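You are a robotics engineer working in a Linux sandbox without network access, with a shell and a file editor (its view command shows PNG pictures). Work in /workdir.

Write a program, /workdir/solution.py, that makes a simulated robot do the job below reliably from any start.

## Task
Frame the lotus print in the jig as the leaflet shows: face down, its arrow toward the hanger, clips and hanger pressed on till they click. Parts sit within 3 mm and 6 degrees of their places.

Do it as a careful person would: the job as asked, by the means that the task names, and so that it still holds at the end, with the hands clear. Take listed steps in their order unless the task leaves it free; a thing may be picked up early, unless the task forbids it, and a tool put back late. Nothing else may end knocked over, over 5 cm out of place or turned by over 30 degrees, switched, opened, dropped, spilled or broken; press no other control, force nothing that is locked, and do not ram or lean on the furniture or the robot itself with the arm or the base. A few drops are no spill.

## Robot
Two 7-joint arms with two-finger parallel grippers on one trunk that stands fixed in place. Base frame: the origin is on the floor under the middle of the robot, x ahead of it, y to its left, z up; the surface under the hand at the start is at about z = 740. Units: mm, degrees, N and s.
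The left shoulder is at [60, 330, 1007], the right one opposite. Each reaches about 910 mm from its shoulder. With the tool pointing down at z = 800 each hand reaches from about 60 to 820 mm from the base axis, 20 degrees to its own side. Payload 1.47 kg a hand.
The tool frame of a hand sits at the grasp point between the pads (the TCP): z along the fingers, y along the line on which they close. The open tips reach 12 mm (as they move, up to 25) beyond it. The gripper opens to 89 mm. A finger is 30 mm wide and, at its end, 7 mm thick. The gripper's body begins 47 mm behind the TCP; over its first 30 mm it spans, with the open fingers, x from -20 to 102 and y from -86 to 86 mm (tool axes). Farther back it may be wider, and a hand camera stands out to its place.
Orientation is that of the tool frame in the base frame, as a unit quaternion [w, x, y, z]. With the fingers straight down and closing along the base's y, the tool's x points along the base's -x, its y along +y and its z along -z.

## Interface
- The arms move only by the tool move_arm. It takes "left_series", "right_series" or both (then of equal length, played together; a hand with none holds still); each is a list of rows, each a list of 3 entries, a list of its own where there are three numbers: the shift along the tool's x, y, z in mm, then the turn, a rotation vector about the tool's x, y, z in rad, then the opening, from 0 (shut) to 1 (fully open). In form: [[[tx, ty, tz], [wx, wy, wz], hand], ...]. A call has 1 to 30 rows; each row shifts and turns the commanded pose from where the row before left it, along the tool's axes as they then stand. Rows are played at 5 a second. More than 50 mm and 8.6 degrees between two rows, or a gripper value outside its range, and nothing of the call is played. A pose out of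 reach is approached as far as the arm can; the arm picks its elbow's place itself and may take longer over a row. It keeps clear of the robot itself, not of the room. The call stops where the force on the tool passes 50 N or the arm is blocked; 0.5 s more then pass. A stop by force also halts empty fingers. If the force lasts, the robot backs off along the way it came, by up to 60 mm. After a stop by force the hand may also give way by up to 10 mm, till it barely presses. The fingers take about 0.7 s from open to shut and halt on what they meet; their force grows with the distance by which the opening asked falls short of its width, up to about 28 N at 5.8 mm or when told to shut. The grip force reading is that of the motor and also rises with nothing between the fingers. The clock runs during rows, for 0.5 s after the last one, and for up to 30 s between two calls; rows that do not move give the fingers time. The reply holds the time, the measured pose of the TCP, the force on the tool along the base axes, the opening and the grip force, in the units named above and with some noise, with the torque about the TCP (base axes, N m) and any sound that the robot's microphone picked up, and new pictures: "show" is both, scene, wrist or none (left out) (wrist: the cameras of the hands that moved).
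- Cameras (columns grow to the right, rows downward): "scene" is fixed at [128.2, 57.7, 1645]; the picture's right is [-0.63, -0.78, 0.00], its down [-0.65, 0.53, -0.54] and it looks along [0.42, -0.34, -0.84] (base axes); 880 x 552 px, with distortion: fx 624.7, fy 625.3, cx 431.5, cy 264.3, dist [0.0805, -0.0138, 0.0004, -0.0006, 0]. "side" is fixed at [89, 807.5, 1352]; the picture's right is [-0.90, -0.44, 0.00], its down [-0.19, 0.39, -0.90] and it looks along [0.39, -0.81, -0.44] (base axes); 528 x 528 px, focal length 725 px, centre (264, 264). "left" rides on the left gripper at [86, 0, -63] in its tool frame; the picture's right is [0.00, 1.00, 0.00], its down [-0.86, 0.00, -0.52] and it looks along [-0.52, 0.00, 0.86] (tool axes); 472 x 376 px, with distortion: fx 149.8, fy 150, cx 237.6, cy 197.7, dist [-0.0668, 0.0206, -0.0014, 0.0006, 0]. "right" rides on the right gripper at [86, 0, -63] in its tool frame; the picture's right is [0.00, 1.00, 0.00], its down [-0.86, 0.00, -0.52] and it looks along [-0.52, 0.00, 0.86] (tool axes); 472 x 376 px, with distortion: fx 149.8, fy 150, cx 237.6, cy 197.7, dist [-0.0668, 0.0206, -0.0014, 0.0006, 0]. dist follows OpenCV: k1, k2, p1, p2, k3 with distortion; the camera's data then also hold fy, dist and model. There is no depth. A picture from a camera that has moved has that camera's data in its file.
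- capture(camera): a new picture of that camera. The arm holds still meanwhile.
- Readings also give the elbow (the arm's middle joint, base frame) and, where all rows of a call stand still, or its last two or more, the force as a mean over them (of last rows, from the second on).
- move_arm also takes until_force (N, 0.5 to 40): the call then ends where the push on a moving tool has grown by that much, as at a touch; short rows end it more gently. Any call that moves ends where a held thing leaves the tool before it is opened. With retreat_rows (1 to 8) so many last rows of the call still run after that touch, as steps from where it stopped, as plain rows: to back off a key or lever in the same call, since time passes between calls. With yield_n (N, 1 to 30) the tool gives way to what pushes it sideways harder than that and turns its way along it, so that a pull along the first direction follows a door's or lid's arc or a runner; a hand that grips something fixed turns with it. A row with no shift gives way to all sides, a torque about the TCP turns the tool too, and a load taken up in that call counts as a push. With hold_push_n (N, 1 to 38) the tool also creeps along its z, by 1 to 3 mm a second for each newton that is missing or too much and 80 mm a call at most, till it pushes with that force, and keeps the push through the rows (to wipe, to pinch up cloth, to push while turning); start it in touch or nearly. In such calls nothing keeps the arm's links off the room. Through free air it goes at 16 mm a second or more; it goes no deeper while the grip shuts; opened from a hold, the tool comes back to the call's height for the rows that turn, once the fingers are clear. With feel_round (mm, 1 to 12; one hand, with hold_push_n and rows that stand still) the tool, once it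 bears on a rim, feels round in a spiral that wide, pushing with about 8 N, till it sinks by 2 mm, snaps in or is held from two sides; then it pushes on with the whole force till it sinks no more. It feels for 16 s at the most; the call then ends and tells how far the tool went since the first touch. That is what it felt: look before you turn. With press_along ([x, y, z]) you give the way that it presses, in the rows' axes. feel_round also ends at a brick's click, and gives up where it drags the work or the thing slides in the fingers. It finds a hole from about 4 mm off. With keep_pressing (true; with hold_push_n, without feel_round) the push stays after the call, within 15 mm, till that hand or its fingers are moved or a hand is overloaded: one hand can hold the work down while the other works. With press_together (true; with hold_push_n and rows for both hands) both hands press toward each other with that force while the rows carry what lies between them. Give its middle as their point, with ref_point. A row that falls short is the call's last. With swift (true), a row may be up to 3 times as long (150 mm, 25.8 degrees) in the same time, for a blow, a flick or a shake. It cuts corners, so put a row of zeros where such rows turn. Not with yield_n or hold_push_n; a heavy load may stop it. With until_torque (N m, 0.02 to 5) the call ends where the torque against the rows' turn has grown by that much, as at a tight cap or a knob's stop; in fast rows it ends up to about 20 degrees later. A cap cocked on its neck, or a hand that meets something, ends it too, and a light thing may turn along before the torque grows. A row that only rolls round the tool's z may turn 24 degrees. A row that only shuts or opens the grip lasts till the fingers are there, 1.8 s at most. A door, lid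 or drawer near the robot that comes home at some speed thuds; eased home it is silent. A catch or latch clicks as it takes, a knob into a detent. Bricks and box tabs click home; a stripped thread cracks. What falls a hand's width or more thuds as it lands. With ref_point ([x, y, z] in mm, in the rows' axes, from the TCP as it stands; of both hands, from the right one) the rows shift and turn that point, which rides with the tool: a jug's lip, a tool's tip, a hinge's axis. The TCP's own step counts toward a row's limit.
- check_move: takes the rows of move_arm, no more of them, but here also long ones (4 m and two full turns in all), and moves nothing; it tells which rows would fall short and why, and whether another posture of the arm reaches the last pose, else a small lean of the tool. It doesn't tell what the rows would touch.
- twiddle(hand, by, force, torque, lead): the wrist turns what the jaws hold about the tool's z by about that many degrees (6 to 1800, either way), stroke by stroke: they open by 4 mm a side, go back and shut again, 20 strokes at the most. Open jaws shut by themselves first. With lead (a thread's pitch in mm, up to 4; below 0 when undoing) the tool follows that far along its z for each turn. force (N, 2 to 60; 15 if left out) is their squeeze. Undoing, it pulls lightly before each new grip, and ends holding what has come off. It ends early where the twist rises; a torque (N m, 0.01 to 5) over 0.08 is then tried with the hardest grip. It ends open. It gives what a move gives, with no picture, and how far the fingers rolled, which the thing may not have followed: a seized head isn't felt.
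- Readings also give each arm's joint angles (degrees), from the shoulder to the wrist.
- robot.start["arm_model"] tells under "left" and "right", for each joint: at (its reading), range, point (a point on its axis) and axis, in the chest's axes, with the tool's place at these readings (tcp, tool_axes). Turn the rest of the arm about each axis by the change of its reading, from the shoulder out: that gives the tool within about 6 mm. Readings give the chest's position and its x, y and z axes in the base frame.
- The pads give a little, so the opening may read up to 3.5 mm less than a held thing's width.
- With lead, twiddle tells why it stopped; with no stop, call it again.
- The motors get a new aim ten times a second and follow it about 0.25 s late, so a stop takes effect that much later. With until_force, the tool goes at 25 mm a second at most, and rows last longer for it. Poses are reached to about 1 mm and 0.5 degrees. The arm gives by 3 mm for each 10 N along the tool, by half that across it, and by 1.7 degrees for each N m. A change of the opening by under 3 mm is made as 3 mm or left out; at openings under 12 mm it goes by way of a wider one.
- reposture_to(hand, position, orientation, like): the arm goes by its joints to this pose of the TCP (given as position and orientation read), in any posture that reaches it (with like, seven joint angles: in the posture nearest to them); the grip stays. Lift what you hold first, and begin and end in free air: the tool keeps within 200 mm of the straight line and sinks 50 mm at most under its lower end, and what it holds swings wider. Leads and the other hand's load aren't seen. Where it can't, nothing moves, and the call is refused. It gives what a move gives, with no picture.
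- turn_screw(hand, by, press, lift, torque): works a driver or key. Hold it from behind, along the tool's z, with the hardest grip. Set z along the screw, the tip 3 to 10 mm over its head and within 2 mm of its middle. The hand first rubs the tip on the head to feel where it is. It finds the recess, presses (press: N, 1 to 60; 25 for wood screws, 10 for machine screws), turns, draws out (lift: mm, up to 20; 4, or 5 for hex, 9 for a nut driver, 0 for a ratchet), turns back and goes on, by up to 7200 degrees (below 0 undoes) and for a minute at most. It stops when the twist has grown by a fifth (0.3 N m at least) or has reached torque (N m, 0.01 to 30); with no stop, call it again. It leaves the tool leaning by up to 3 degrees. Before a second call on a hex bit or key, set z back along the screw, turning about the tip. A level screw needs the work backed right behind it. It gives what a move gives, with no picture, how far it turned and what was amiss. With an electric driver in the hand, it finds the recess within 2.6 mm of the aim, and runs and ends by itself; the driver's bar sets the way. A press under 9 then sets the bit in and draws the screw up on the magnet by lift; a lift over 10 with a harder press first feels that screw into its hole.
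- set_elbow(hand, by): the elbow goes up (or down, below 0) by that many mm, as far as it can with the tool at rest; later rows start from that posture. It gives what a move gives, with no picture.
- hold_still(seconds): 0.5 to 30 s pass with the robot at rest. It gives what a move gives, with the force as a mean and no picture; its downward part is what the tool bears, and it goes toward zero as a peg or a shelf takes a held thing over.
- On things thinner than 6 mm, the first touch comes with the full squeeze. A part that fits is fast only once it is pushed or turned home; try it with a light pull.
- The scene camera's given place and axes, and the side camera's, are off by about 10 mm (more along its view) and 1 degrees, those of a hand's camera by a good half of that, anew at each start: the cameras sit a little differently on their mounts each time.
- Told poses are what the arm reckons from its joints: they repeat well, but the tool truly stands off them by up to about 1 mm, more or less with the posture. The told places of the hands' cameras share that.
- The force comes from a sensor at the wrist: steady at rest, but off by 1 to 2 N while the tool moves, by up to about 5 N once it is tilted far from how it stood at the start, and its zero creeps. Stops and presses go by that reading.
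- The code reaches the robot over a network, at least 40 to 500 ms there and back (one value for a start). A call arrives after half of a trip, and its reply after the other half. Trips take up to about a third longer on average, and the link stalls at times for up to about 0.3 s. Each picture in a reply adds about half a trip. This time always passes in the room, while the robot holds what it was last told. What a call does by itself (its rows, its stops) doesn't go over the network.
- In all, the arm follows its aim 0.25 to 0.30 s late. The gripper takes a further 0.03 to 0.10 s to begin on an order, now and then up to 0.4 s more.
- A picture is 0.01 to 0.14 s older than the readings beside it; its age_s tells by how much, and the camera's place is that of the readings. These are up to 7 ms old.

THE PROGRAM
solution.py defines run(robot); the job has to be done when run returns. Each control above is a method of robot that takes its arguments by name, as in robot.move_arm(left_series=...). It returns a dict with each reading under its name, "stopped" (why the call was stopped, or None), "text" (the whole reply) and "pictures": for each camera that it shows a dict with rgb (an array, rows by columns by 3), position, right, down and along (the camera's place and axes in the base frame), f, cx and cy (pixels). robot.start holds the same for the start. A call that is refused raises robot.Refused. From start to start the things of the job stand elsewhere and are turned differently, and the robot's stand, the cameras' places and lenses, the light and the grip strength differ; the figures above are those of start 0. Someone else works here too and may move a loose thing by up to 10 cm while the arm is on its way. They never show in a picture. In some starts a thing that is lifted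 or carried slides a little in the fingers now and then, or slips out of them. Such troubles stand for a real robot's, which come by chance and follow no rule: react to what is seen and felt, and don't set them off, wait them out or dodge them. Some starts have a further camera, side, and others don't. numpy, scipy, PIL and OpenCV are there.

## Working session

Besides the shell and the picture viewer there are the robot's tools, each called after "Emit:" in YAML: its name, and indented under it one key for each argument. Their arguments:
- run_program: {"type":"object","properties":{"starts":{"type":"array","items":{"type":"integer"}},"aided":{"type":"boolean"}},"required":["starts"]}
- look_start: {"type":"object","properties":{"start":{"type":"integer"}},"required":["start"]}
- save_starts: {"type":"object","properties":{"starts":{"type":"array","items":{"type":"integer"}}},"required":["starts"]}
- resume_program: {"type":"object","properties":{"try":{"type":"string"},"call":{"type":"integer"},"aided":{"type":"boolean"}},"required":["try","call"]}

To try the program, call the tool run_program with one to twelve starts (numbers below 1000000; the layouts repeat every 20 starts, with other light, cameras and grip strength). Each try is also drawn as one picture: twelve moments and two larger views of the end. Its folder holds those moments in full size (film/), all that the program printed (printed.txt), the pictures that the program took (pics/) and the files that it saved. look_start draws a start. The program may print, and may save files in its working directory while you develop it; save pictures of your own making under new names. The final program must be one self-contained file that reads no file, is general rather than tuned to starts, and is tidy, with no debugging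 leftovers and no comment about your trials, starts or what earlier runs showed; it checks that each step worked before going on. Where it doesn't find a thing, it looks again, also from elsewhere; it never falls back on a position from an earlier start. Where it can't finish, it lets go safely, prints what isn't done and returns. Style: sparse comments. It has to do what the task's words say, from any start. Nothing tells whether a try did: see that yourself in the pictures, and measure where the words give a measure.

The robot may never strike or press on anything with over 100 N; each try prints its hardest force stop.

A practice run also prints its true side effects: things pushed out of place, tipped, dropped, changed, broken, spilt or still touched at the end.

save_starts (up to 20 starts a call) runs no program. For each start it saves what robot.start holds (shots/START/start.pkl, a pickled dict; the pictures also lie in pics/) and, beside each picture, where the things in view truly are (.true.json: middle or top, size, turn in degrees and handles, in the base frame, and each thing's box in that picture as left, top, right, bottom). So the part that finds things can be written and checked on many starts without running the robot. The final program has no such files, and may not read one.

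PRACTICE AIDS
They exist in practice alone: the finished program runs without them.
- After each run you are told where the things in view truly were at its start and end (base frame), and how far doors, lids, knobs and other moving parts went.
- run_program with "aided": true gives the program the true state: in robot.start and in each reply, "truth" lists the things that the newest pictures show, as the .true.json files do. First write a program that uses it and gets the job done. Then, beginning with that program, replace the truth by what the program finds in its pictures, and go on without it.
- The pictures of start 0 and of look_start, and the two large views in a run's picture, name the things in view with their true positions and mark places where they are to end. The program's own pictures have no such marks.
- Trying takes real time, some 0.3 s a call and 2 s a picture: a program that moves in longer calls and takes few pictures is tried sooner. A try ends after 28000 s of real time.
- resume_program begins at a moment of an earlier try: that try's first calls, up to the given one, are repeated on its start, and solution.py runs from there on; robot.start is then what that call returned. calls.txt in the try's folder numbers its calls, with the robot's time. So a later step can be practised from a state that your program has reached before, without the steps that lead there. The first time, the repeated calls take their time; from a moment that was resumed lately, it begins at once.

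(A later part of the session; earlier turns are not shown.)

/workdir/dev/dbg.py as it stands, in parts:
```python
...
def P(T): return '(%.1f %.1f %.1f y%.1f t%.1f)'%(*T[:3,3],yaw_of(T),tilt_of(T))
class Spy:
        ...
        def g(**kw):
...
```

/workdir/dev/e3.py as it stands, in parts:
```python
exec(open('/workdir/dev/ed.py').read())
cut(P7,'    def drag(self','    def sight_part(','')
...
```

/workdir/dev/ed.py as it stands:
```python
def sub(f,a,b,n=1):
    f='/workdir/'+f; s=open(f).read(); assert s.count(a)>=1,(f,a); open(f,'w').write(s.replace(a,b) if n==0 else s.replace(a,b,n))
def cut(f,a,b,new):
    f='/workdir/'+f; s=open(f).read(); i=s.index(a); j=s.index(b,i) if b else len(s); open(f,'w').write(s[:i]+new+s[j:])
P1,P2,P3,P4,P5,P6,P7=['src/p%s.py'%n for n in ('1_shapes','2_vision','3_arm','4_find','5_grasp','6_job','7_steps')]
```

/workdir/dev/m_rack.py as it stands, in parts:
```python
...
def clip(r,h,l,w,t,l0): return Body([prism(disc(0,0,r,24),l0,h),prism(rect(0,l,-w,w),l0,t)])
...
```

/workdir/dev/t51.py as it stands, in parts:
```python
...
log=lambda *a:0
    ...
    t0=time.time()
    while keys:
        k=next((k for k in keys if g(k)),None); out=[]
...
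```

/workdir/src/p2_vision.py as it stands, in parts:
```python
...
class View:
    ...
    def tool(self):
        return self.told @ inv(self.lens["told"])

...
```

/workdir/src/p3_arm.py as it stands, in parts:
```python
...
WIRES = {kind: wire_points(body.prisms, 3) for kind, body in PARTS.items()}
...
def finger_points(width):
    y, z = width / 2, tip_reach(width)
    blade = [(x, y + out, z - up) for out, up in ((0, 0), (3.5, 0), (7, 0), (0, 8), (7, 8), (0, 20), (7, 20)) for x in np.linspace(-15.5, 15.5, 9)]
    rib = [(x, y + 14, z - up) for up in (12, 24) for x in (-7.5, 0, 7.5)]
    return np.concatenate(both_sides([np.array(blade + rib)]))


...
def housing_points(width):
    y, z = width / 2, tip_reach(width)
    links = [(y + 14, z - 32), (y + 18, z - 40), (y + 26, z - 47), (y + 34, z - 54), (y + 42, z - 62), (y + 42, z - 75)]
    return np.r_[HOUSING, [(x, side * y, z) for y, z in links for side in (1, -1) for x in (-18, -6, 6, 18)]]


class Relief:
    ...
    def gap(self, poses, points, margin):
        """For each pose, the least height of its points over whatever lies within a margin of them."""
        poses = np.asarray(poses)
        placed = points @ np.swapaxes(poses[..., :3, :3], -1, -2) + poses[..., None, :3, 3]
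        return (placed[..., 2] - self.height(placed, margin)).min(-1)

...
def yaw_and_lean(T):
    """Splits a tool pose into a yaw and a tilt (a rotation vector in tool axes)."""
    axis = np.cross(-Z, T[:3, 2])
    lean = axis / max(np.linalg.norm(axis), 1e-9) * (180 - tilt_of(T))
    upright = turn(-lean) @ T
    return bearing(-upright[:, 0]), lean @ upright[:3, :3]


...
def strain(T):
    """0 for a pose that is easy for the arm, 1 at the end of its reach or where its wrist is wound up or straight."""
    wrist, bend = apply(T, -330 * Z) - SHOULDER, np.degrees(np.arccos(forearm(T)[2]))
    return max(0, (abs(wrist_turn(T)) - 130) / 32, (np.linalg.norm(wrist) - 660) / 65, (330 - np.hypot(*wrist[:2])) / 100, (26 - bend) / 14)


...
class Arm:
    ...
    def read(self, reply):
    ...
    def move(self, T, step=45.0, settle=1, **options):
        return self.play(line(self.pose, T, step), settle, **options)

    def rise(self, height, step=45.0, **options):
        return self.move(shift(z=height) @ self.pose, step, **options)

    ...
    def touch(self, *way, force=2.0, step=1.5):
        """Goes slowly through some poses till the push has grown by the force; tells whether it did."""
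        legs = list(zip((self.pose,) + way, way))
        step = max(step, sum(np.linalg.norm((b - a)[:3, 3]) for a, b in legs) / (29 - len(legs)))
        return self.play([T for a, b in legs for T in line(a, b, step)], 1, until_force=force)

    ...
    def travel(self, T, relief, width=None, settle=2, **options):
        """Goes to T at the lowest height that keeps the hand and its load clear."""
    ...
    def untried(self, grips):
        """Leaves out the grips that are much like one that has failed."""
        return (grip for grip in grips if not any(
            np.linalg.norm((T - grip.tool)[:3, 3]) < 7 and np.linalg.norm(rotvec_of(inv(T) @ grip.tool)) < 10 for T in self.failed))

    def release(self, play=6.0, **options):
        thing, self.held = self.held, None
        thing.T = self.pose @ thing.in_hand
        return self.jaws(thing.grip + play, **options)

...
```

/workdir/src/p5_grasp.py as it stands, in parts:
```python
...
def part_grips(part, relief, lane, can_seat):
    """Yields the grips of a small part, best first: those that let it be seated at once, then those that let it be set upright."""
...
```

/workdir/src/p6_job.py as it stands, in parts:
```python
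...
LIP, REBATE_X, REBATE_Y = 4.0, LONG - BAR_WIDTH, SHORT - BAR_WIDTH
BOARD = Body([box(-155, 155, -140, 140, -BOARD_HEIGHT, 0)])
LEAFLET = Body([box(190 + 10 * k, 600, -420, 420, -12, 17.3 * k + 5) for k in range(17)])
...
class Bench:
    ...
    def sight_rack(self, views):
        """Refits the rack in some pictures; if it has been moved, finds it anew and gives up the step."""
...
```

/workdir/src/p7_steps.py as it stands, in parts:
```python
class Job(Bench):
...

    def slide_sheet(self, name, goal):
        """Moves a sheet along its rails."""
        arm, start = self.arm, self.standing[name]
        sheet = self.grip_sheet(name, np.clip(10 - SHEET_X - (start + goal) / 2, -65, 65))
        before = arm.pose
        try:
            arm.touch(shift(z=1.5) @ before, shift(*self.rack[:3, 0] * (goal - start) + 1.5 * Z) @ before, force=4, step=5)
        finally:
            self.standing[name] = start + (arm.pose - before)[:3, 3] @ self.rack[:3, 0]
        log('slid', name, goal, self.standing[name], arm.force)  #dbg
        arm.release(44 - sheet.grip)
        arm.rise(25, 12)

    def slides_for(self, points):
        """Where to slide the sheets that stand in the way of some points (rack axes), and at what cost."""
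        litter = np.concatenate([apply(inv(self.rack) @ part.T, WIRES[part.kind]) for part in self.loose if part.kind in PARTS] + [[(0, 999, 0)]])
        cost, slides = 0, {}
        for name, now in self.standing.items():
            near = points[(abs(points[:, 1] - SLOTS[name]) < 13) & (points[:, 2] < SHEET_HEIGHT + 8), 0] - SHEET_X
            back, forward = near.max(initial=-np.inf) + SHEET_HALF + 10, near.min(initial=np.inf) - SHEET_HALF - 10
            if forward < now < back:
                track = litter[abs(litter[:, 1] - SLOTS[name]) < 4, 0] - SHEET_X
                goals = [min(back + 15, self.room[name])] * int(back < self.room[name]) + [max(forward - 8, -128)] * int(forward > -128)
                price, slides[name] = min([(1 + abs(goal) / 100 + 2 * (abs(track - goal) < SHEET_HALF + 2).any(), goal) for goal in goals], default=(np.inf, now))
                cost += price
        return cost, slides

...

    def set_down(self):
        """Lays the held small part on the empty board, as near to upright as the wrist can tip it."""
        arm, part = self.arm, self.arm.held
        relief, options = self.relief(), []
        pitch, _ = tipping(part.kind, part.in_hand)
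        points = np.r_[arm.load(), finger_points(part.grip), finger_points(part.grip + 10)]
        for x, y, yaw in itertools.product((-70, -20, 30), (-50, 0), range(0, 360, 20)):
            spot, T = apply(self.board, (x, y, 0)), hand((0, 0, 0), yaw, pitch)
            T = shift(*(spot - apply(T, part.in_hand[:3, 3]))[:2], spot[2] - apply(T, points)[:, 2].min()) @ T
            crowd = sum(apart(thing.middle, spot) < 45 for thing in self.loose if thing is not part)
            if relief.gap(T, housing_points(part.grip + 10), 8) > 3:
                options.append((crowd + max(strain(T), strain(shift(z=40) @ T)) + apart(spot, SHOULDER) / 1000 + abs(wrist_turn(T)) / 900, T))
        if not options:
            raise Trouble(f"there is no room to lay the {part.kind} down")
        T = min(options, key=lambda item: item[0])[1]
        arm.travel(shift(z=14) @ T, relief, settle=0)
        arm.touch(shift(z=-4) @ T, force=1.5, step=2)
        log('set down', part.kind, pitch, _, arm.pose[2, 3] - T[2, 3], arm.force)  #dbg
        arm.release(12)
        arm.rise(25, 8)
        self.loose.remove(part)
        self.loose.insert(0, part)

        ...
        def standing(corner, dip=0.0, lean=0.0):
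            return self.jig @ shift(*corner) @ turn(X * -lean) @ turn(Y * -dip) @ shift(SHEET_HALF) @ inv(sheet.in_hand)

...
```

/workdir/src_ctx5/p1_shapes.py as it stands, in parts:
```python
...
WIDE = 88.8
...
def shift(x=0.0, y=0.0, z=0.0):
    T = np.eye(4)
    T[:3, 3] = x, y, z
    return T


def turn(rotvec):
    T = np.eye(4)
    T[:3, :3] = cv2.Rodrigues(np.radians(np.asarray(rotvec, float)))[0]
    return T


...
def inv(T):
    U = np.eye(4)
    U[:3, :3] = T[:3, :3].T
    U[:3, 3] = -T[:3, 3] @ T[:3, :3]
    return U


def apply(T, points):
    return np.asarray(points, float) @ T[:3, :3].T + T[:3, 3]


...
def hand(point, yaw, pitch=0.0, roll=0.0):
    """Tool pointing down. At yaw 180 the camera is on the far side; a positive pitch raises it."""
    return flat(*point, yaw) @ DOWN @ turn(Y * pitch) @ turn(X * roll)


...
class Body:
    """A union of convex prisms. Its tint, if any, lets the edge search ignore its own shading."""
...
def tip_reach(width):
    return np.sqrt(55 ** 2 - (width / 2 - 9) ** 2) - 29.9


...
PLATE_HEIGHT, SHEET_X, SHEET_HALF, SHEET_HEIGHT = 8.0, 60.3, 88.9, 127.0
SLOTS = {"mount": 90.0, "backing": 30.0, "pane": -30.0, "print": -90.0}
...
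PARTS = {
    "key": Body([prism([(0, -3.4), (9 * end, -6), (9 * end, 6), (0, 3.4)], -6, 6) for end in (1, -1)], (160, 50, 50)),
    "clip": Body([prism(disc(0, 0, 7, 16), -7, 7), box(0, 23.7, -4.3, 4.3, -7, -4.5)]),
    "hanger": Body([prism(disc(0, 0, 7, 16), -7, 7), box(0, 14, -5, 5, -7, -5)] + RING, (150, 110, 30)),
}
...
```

```bash
cd /workdir && cat > dev/e4.py <<'EOF'
exec(open('/workdir/dev/ed.py').read())
cut(P7,'    def slides_for(','    def set_down(','''    def slides_for(self, points, margin):
        """Where to slide the sheets that stand in the way of some points (rack axes), and at what cost."""
        litter = np.concatenate([apply(inv(self.rack) @ part.T, WIRES[part.kind]) for part in self.loose if part.kind in PARTS])
        cost, slides = 0, {}
        for name, now in self.standing.items():
            near = points[(abs(points[:, 1] - SLOTS[name]) < margin) & (points[:, 2] < SHEET_HEIGHT + 8), 0] - SHEET_X
            back, forward = near.max(initial=-np.inf) + SHEET_HALF + 0.7 * margin, near.min(initial=np.inf) - SHEET_HALF - 0.7 * margin
            if forward < now < back:
                track = litter[abs(litter[:, 1] - SLOTS[name]) < 4, 0] - SHEET_X
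                goals = [min(back + 15, self.room[name])] * int(back < self.room[name]) + [max(forward - 8, -FORWARD)] * int(forward > -FORWARD)
                price, slides[name] = min([(1 + abs(goal) / 100 + 2 * (abs(track - goal) < SHEET_HALF + 2).any(), goal) for goal in goals], default=(np.inf, now))
                cost += price
        return cost, slides

    def pinch_plans(self, part):
        """Yields (cost, slides, None) for the grips of a part that the sheets can be cleared for."""
        tried = set()
        for grip in self.arm.untried(part_grips(part, self.relief(part, False), self.rack[:3, 0], lambda in_hand: False)):
            if grip.tool[:3, :3].round(2).tobytes() not in tried:
                tried.add(grip.tool[:3, :3].round(2).tobytes())
                points = np.r_[finger_points(grip.opening), housing_points(grip.opening)]
                cost, slides = self.slides_for(apply(inv(self.rack) @ grip.tool, np.r_[points, points - 15 * Z, points - 30 * Z]), 13)
                yield cost + len(tried) / 10, slides, None

    def rake_plans(self, part):
        """Yields (cost, slides, stroke) for drawing a part along its lane with one of the open fingers."""
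        corners, relief = apply(inv(self.rack) @ part.T, part.body.corners), self.relief(part, False)
        x, y, _ = corners.mean(0)
        lane = np.clip(60 * round(y / 60), -120, 120)
        for (way, goal), yaw, aside, width in itertools.product(((-1, -50), (1, 90)), (90, 270), (0, 1, -1, 2, -2), (WIDE, 70, 50)):
            start = way * ((way * corners[:, 0]).min() - 3 + width / 2)
            T = hand((start, lane + aside, 4.5 + tip_reach(width)), yaw)
            if way * (goal - x) > 10 and relief.gap(self.rack @ T, finger_points(width), 2) > 2 and strain(self.rack @ T) < 1:
                cost, slides = self.slides_for(apply(T, housing_points(width)), 6.5)
                wide = relief.gap(self.rack @ T, finger_points(width), 3) > 2
                yield cost + 2 + way / 2 + abs(aside) / 10 - wide, slides, (T, shift(goal - x - 3 * -way) @ T, width)

    def make_room(self, part):
        """Slides sheets along their rails, and a part along its lane, so that the hand can get at it; tells whether there was a way."""
        cost, slides, stroke = min([*self.pinch_plans(part), *self.rake_plans(part)], key=lambda plan: plan[0], default=(np.inf, {}, None))
        log('make room', apply(inv(self.rack), part.middle), cost, slides, stroke and (P(stroke[0]), P(stroke[1]), stroke[2]))  #dbg
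        if cost == np.inf:
            return False
        for name, goal in slides.items():
            self.slide_sheet(name, goal, np.sign(SLOTS[name] - apply(inv(self.rack), part.middle)[1]))
        if stroke:
            self.rake(part, *stroke)
        return True

    def rake(self, part, start, end, width):
        arm = self.arm
        self.sight_rack([arm.travel(self.rack @ shift(z=140) @ start, self.relief(), width, look=True)])
        arm.touch(self.rack @ shift(z=26) @ start, force=3, step=5)
        arm.touch(self.rack @ start, force=2.5, step=2)
        above = (inv(self.rack) @ arm.pose - start)[2, 3]
        if above < 3:
            arm.touch(self.rack @ shift(z=2 * above) @ end, force=4, step=5)
            part.T = shift(*(arm.pose - self.rack @ start)[:2, 3]) @ part.T
        log('raked', above, (inv(self.rack) @ arm.pose - end)[:3, 3], arm.force)  #dbg
        arm.rise(135, 15, settle=0)

''')
sub(P7,'shift(goal - x - 3 * -way)','shift(goal - x + 3 * way)')
sub(P6,'BOARD = Body(','FORWARD = 135.0\nBOARD = Body(')
sub(P7,'''    def slide_sheet(self, name, goal):
        """Moves a sheet along its rails."""''','''    def slide_sheet(self, name, goal, lean=0):
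        """Moves a sheet along its rails, and leaves it leaning a little to one side."""''')
sub(P7,'''        arm.release(44 - sheet.grip)
''','''        arm.move(shift(*self.rack[:3, 1] * 4 * lean - 1.5 * Z) @ arm.pose @ turn(X * 2 * lean), settle=0)
        arm.release(44 - sheet.grip)
''')
EOF
python3 dev/e4.py && python3 - <<'EOF'
s=open('/workdir/dev/t51.py').read()
s=s[:s.index('    while keys:')]+'''    def rake(part,a,b,w): part.T=shift(*(rack@b-rack@a)[:2,3])@part.T; out.append(('rake',P(a),round(b[0,3]),w))
    j.rake=rake; j.slide_sheet=lambda name,goal,lean:(j.standing.__setitem__(name,goal),out.append((name,round(goal))))
    for _ in range(9):
        if not keys: break
        k=next((k for k in keys if g(k)),None); out=[]
        if k is None:
            ps={id(k):apply(inv(rack),k.middle).round() for k in keys}
            k=next((k for k in keys if j.make_room(k)),None)
            if k is None: print(n,'NONE',[apply(inv(rack),k.middle).round() for k in keys]); break
            G=g(k); print(n,round(rack[0,3]),ps[id(k)],out,G and (G[2:],round(yaw_and_lean(G.tool)[0]),yaw_and_lean(G.tool)[1].round()),round(time.time()-t0))
            if not G: continue
        keys.remove(k); j.loose.remove(k)
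'''
open('/workdir/dev/t51.py','w').write(s)
EOF
cd dev && python3 -u t51.py
```

```text
0 558 [33. 56.  6.] [('mount', 88), ('backing', 88), ('rake', '(2.4 60.0 16.7 y90.0 t180.0)', -84, 88.8)] ((18, 26, True), -70, array([0., 0., 0.])) 2
1 508 [ 19. -52.   6.] [('pane', 79), ('print', 79), ('rake', '(-13.0 -61.0 16.7 y-90.0 t180.0)', -85, 88.8)] ((18, 26, True), 89, array([0., 0., 0.])) 3
3 530 [40. 59.  6.] [('mount', 88), ('backing', 88), ('rake', '(7.7 60.0 16.7 y90.0 t180.0)', -86, 88.8)] ((18, 26, True), 17, array([  0., -12.,   0.])) 3
5 558 [-36. -60.   6.] [('pane', 26), ('print', 26), ('rake', '(-66.6 -60.0 16.7 y-90.0 t180.0)', -84, 88.8)] ((18, 26, True), 137, array([ 9., -0., -0.])) 3
6 558 [-4.  8.  6.] [('backing', 57), ('pane', 57), ('print', 31), ('rake', '(-35.4 0.0 16.7 y-90.0 t180.0)', -85, 88.8)] ((18, 26, True), 98, array([0., 0., 0.])) 3
7 508 [ 6. 62.  6.] [('mount', 68), ('backing', 68), ('rake', '(-24.5 60.0 16.7 y90.0 t180.0)', -84, 88.8)] ((12, 20, True), -135, array([0., 0., 0.])) 2
7 508 [52. 62.  6.] [('mount', -120), ('backing', -120), ('rake', '(86.1 60.0 16.7 y90.0 t180.0)', 127, 88.8)] ((15.5, 20.5, False), -90, array([0., 0., 0.])) 3
8 558 [-25.   4.   6.] [('backing', 68), ('pane', 72)] ((12, 20, True), 51, array([ 9., -0., -0.])) 2
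9 450 [-39.  67.   6.] [('mount', 22), ('backing', 22), ('rake', '(-70.6 60.0 16.7 y-90.0 t180.0)', -85, 88.8)] ((18, 26, True), 23, array([0., 0., 0.])) 3
12 492 [-49.  60.   6.] [('mount', 44)] ((18, 26, True), -57, array([ -0., -24.,  -0.])) 3
12 492 [11.  6.  6.] [('backing', 82), ('pane', 82), ('rake', '(-10.4 0.0 23.1 y90.0 t180.0)', -75, 70)] ((18, 26, True), -74, array([0., 0., 0.])) 4
13 458 [64. 68.  6.] [('mount', -110), ('backing', -110), ('rake', '(96.0 60.0 16.7 y90.0 t180.0)', 125, 88.8)] ((19.5, 27.5, False), -90, array([0., 0., 0.])) 2
14 558 [-31. -60.   6.] [('pane', 31), ('print', 31), ('rake', '(-61.5 -60.0 16.7 y-90.0 t180.0)', -84, 88.8)] ((18, 26, True), 135, array([ 9.,  0., -0.])) 3
15 508 [63. 64.  6.] [('mount', -108), ('backing', -108), ('rake', '(97.9 60.0 16.7 y90.0 t180.0)', 128, 88.8)] ((14.5, 22.5, False), -90, array([0., 0., 0.])) 2
16 608 [-6. 67.  6.] [('mount', 56), ('backing', 56), ('rake', '(-36.3 60.0 16.7 y90.0 t180.0)', -84, 88.8)] ((12, 20, True), -144, array([0., 0., 0.])) 2
17 614 [-12. -53.   6.] [('pane', 67), ('print', 67), ('rake', '(-25.2 -60.0 27.2 y-90.0 t180.0)', -66, 50)] ((18, 26, True), 158, array([0., 0., 0.])) 2
18 458 [75. 67.  6.] [('mount', -135), ('backing', -135), ('rake', '(63.3 60.0 27.2 y90.0 t180.0)', -65, 50)] None 2
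18 458 [-53.  67.   6.] [('mount', 40), ('backing', 46)] ((12, 20, True), 56, array([0., 0., 0.])) 4
19 506 [-13.   6.   6.] [('backing', 78), ('pane', 50)] ((18, 26, True), 0, array([0., 0., 0.])) 2
```

```bash
cd /workdir && wc -l src/*.py && cat build.py && cat dev/r3.py && cat dev/ed.py
```

```text
  216 src/p1_shapes.py
  221 src/p2_vision.py
  273 src/p3_arm.py
  332 src/p4_find.py
  113 src/p5_grasp.py
  243 src/p6_job.py
  462 src/p7_steps.py
 1860 total
import sys,glob,re
mode=sys.argv[1] if len(sys.argv)>1 else 'dev'
src=''.join(open(f).read() for f in sorted(glob.glob('/workdir/src/p*.py')))
if mode=='final':
    src=''.join(l for l in src.splitlines(True) if not l.rstrip().endswith('#dbg')).rstrip()+'\n'
else:
    src+='\n'+open('/workdir/dev/dbg.py').read()
    for f in sys.argv[2:]: src+='\n'+open(f).read()
compile(src,'solution.py','exec'); open('/workdir/solution.py','w').write(src); print(mode,len(src.splitlines()),'lines')
RESUME=None
def run(robot):
    job=Job(robot)
    try:
        if RESUME: restore(job,RESUME)
        else:
            job.arm.park_left(); job.calibrate(); job.find_rack(); job.find_bars(); job.find_parts()
            log('found',[(t.kind,P(t.T)) for t in job.loose]); log('room',job.room)
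        steps=[(job.seat_bar,n) for n in BAR_SEATS]+[(job.seat_part,n) for n in PART_SEATS if 'key' in n]+[(job.lay_sheet,n) for n in LAYERS]+[(job.seat_part,n) for n in PART_SEATS if 'key' not in n]
        for f,n in steps:
            if n in job.seated: continue
            ckpt(job,n)
            if n=='near right clip': job.find_parts()
            if not job.attempt(f,n) and 'key' not in n: break
    except Exception as e:
        log(traceback.format_exc()); print(repr(e))
    job.arm.held=None; job.arm.look(); job.arm.rise(80,look=True)
    log('real',time.time()-D.t0)
def sub(f,a,b,n=1):
    f='/workdir/'+f; s=open(f).read(); assert s.count(a)>=1,(f,a); open(f,'w').write(s.replace(a,b) if n==0 else s.replace(a,b,n))
def cut(f,a,b,new):
    f='/workdir/'+f; s=open(f).read(); i=s.index(a); j=s.index(b,i) if b else len(s); open(f,'w').write(s[:i]+new+s[j:])
P1,P2,P3,P4,P5,P6,P7=['src/p%s.py'%n for n in ('1_shapes','2_vision','3_arm','4_find','5_grasp','6_job','7_steps')]
```

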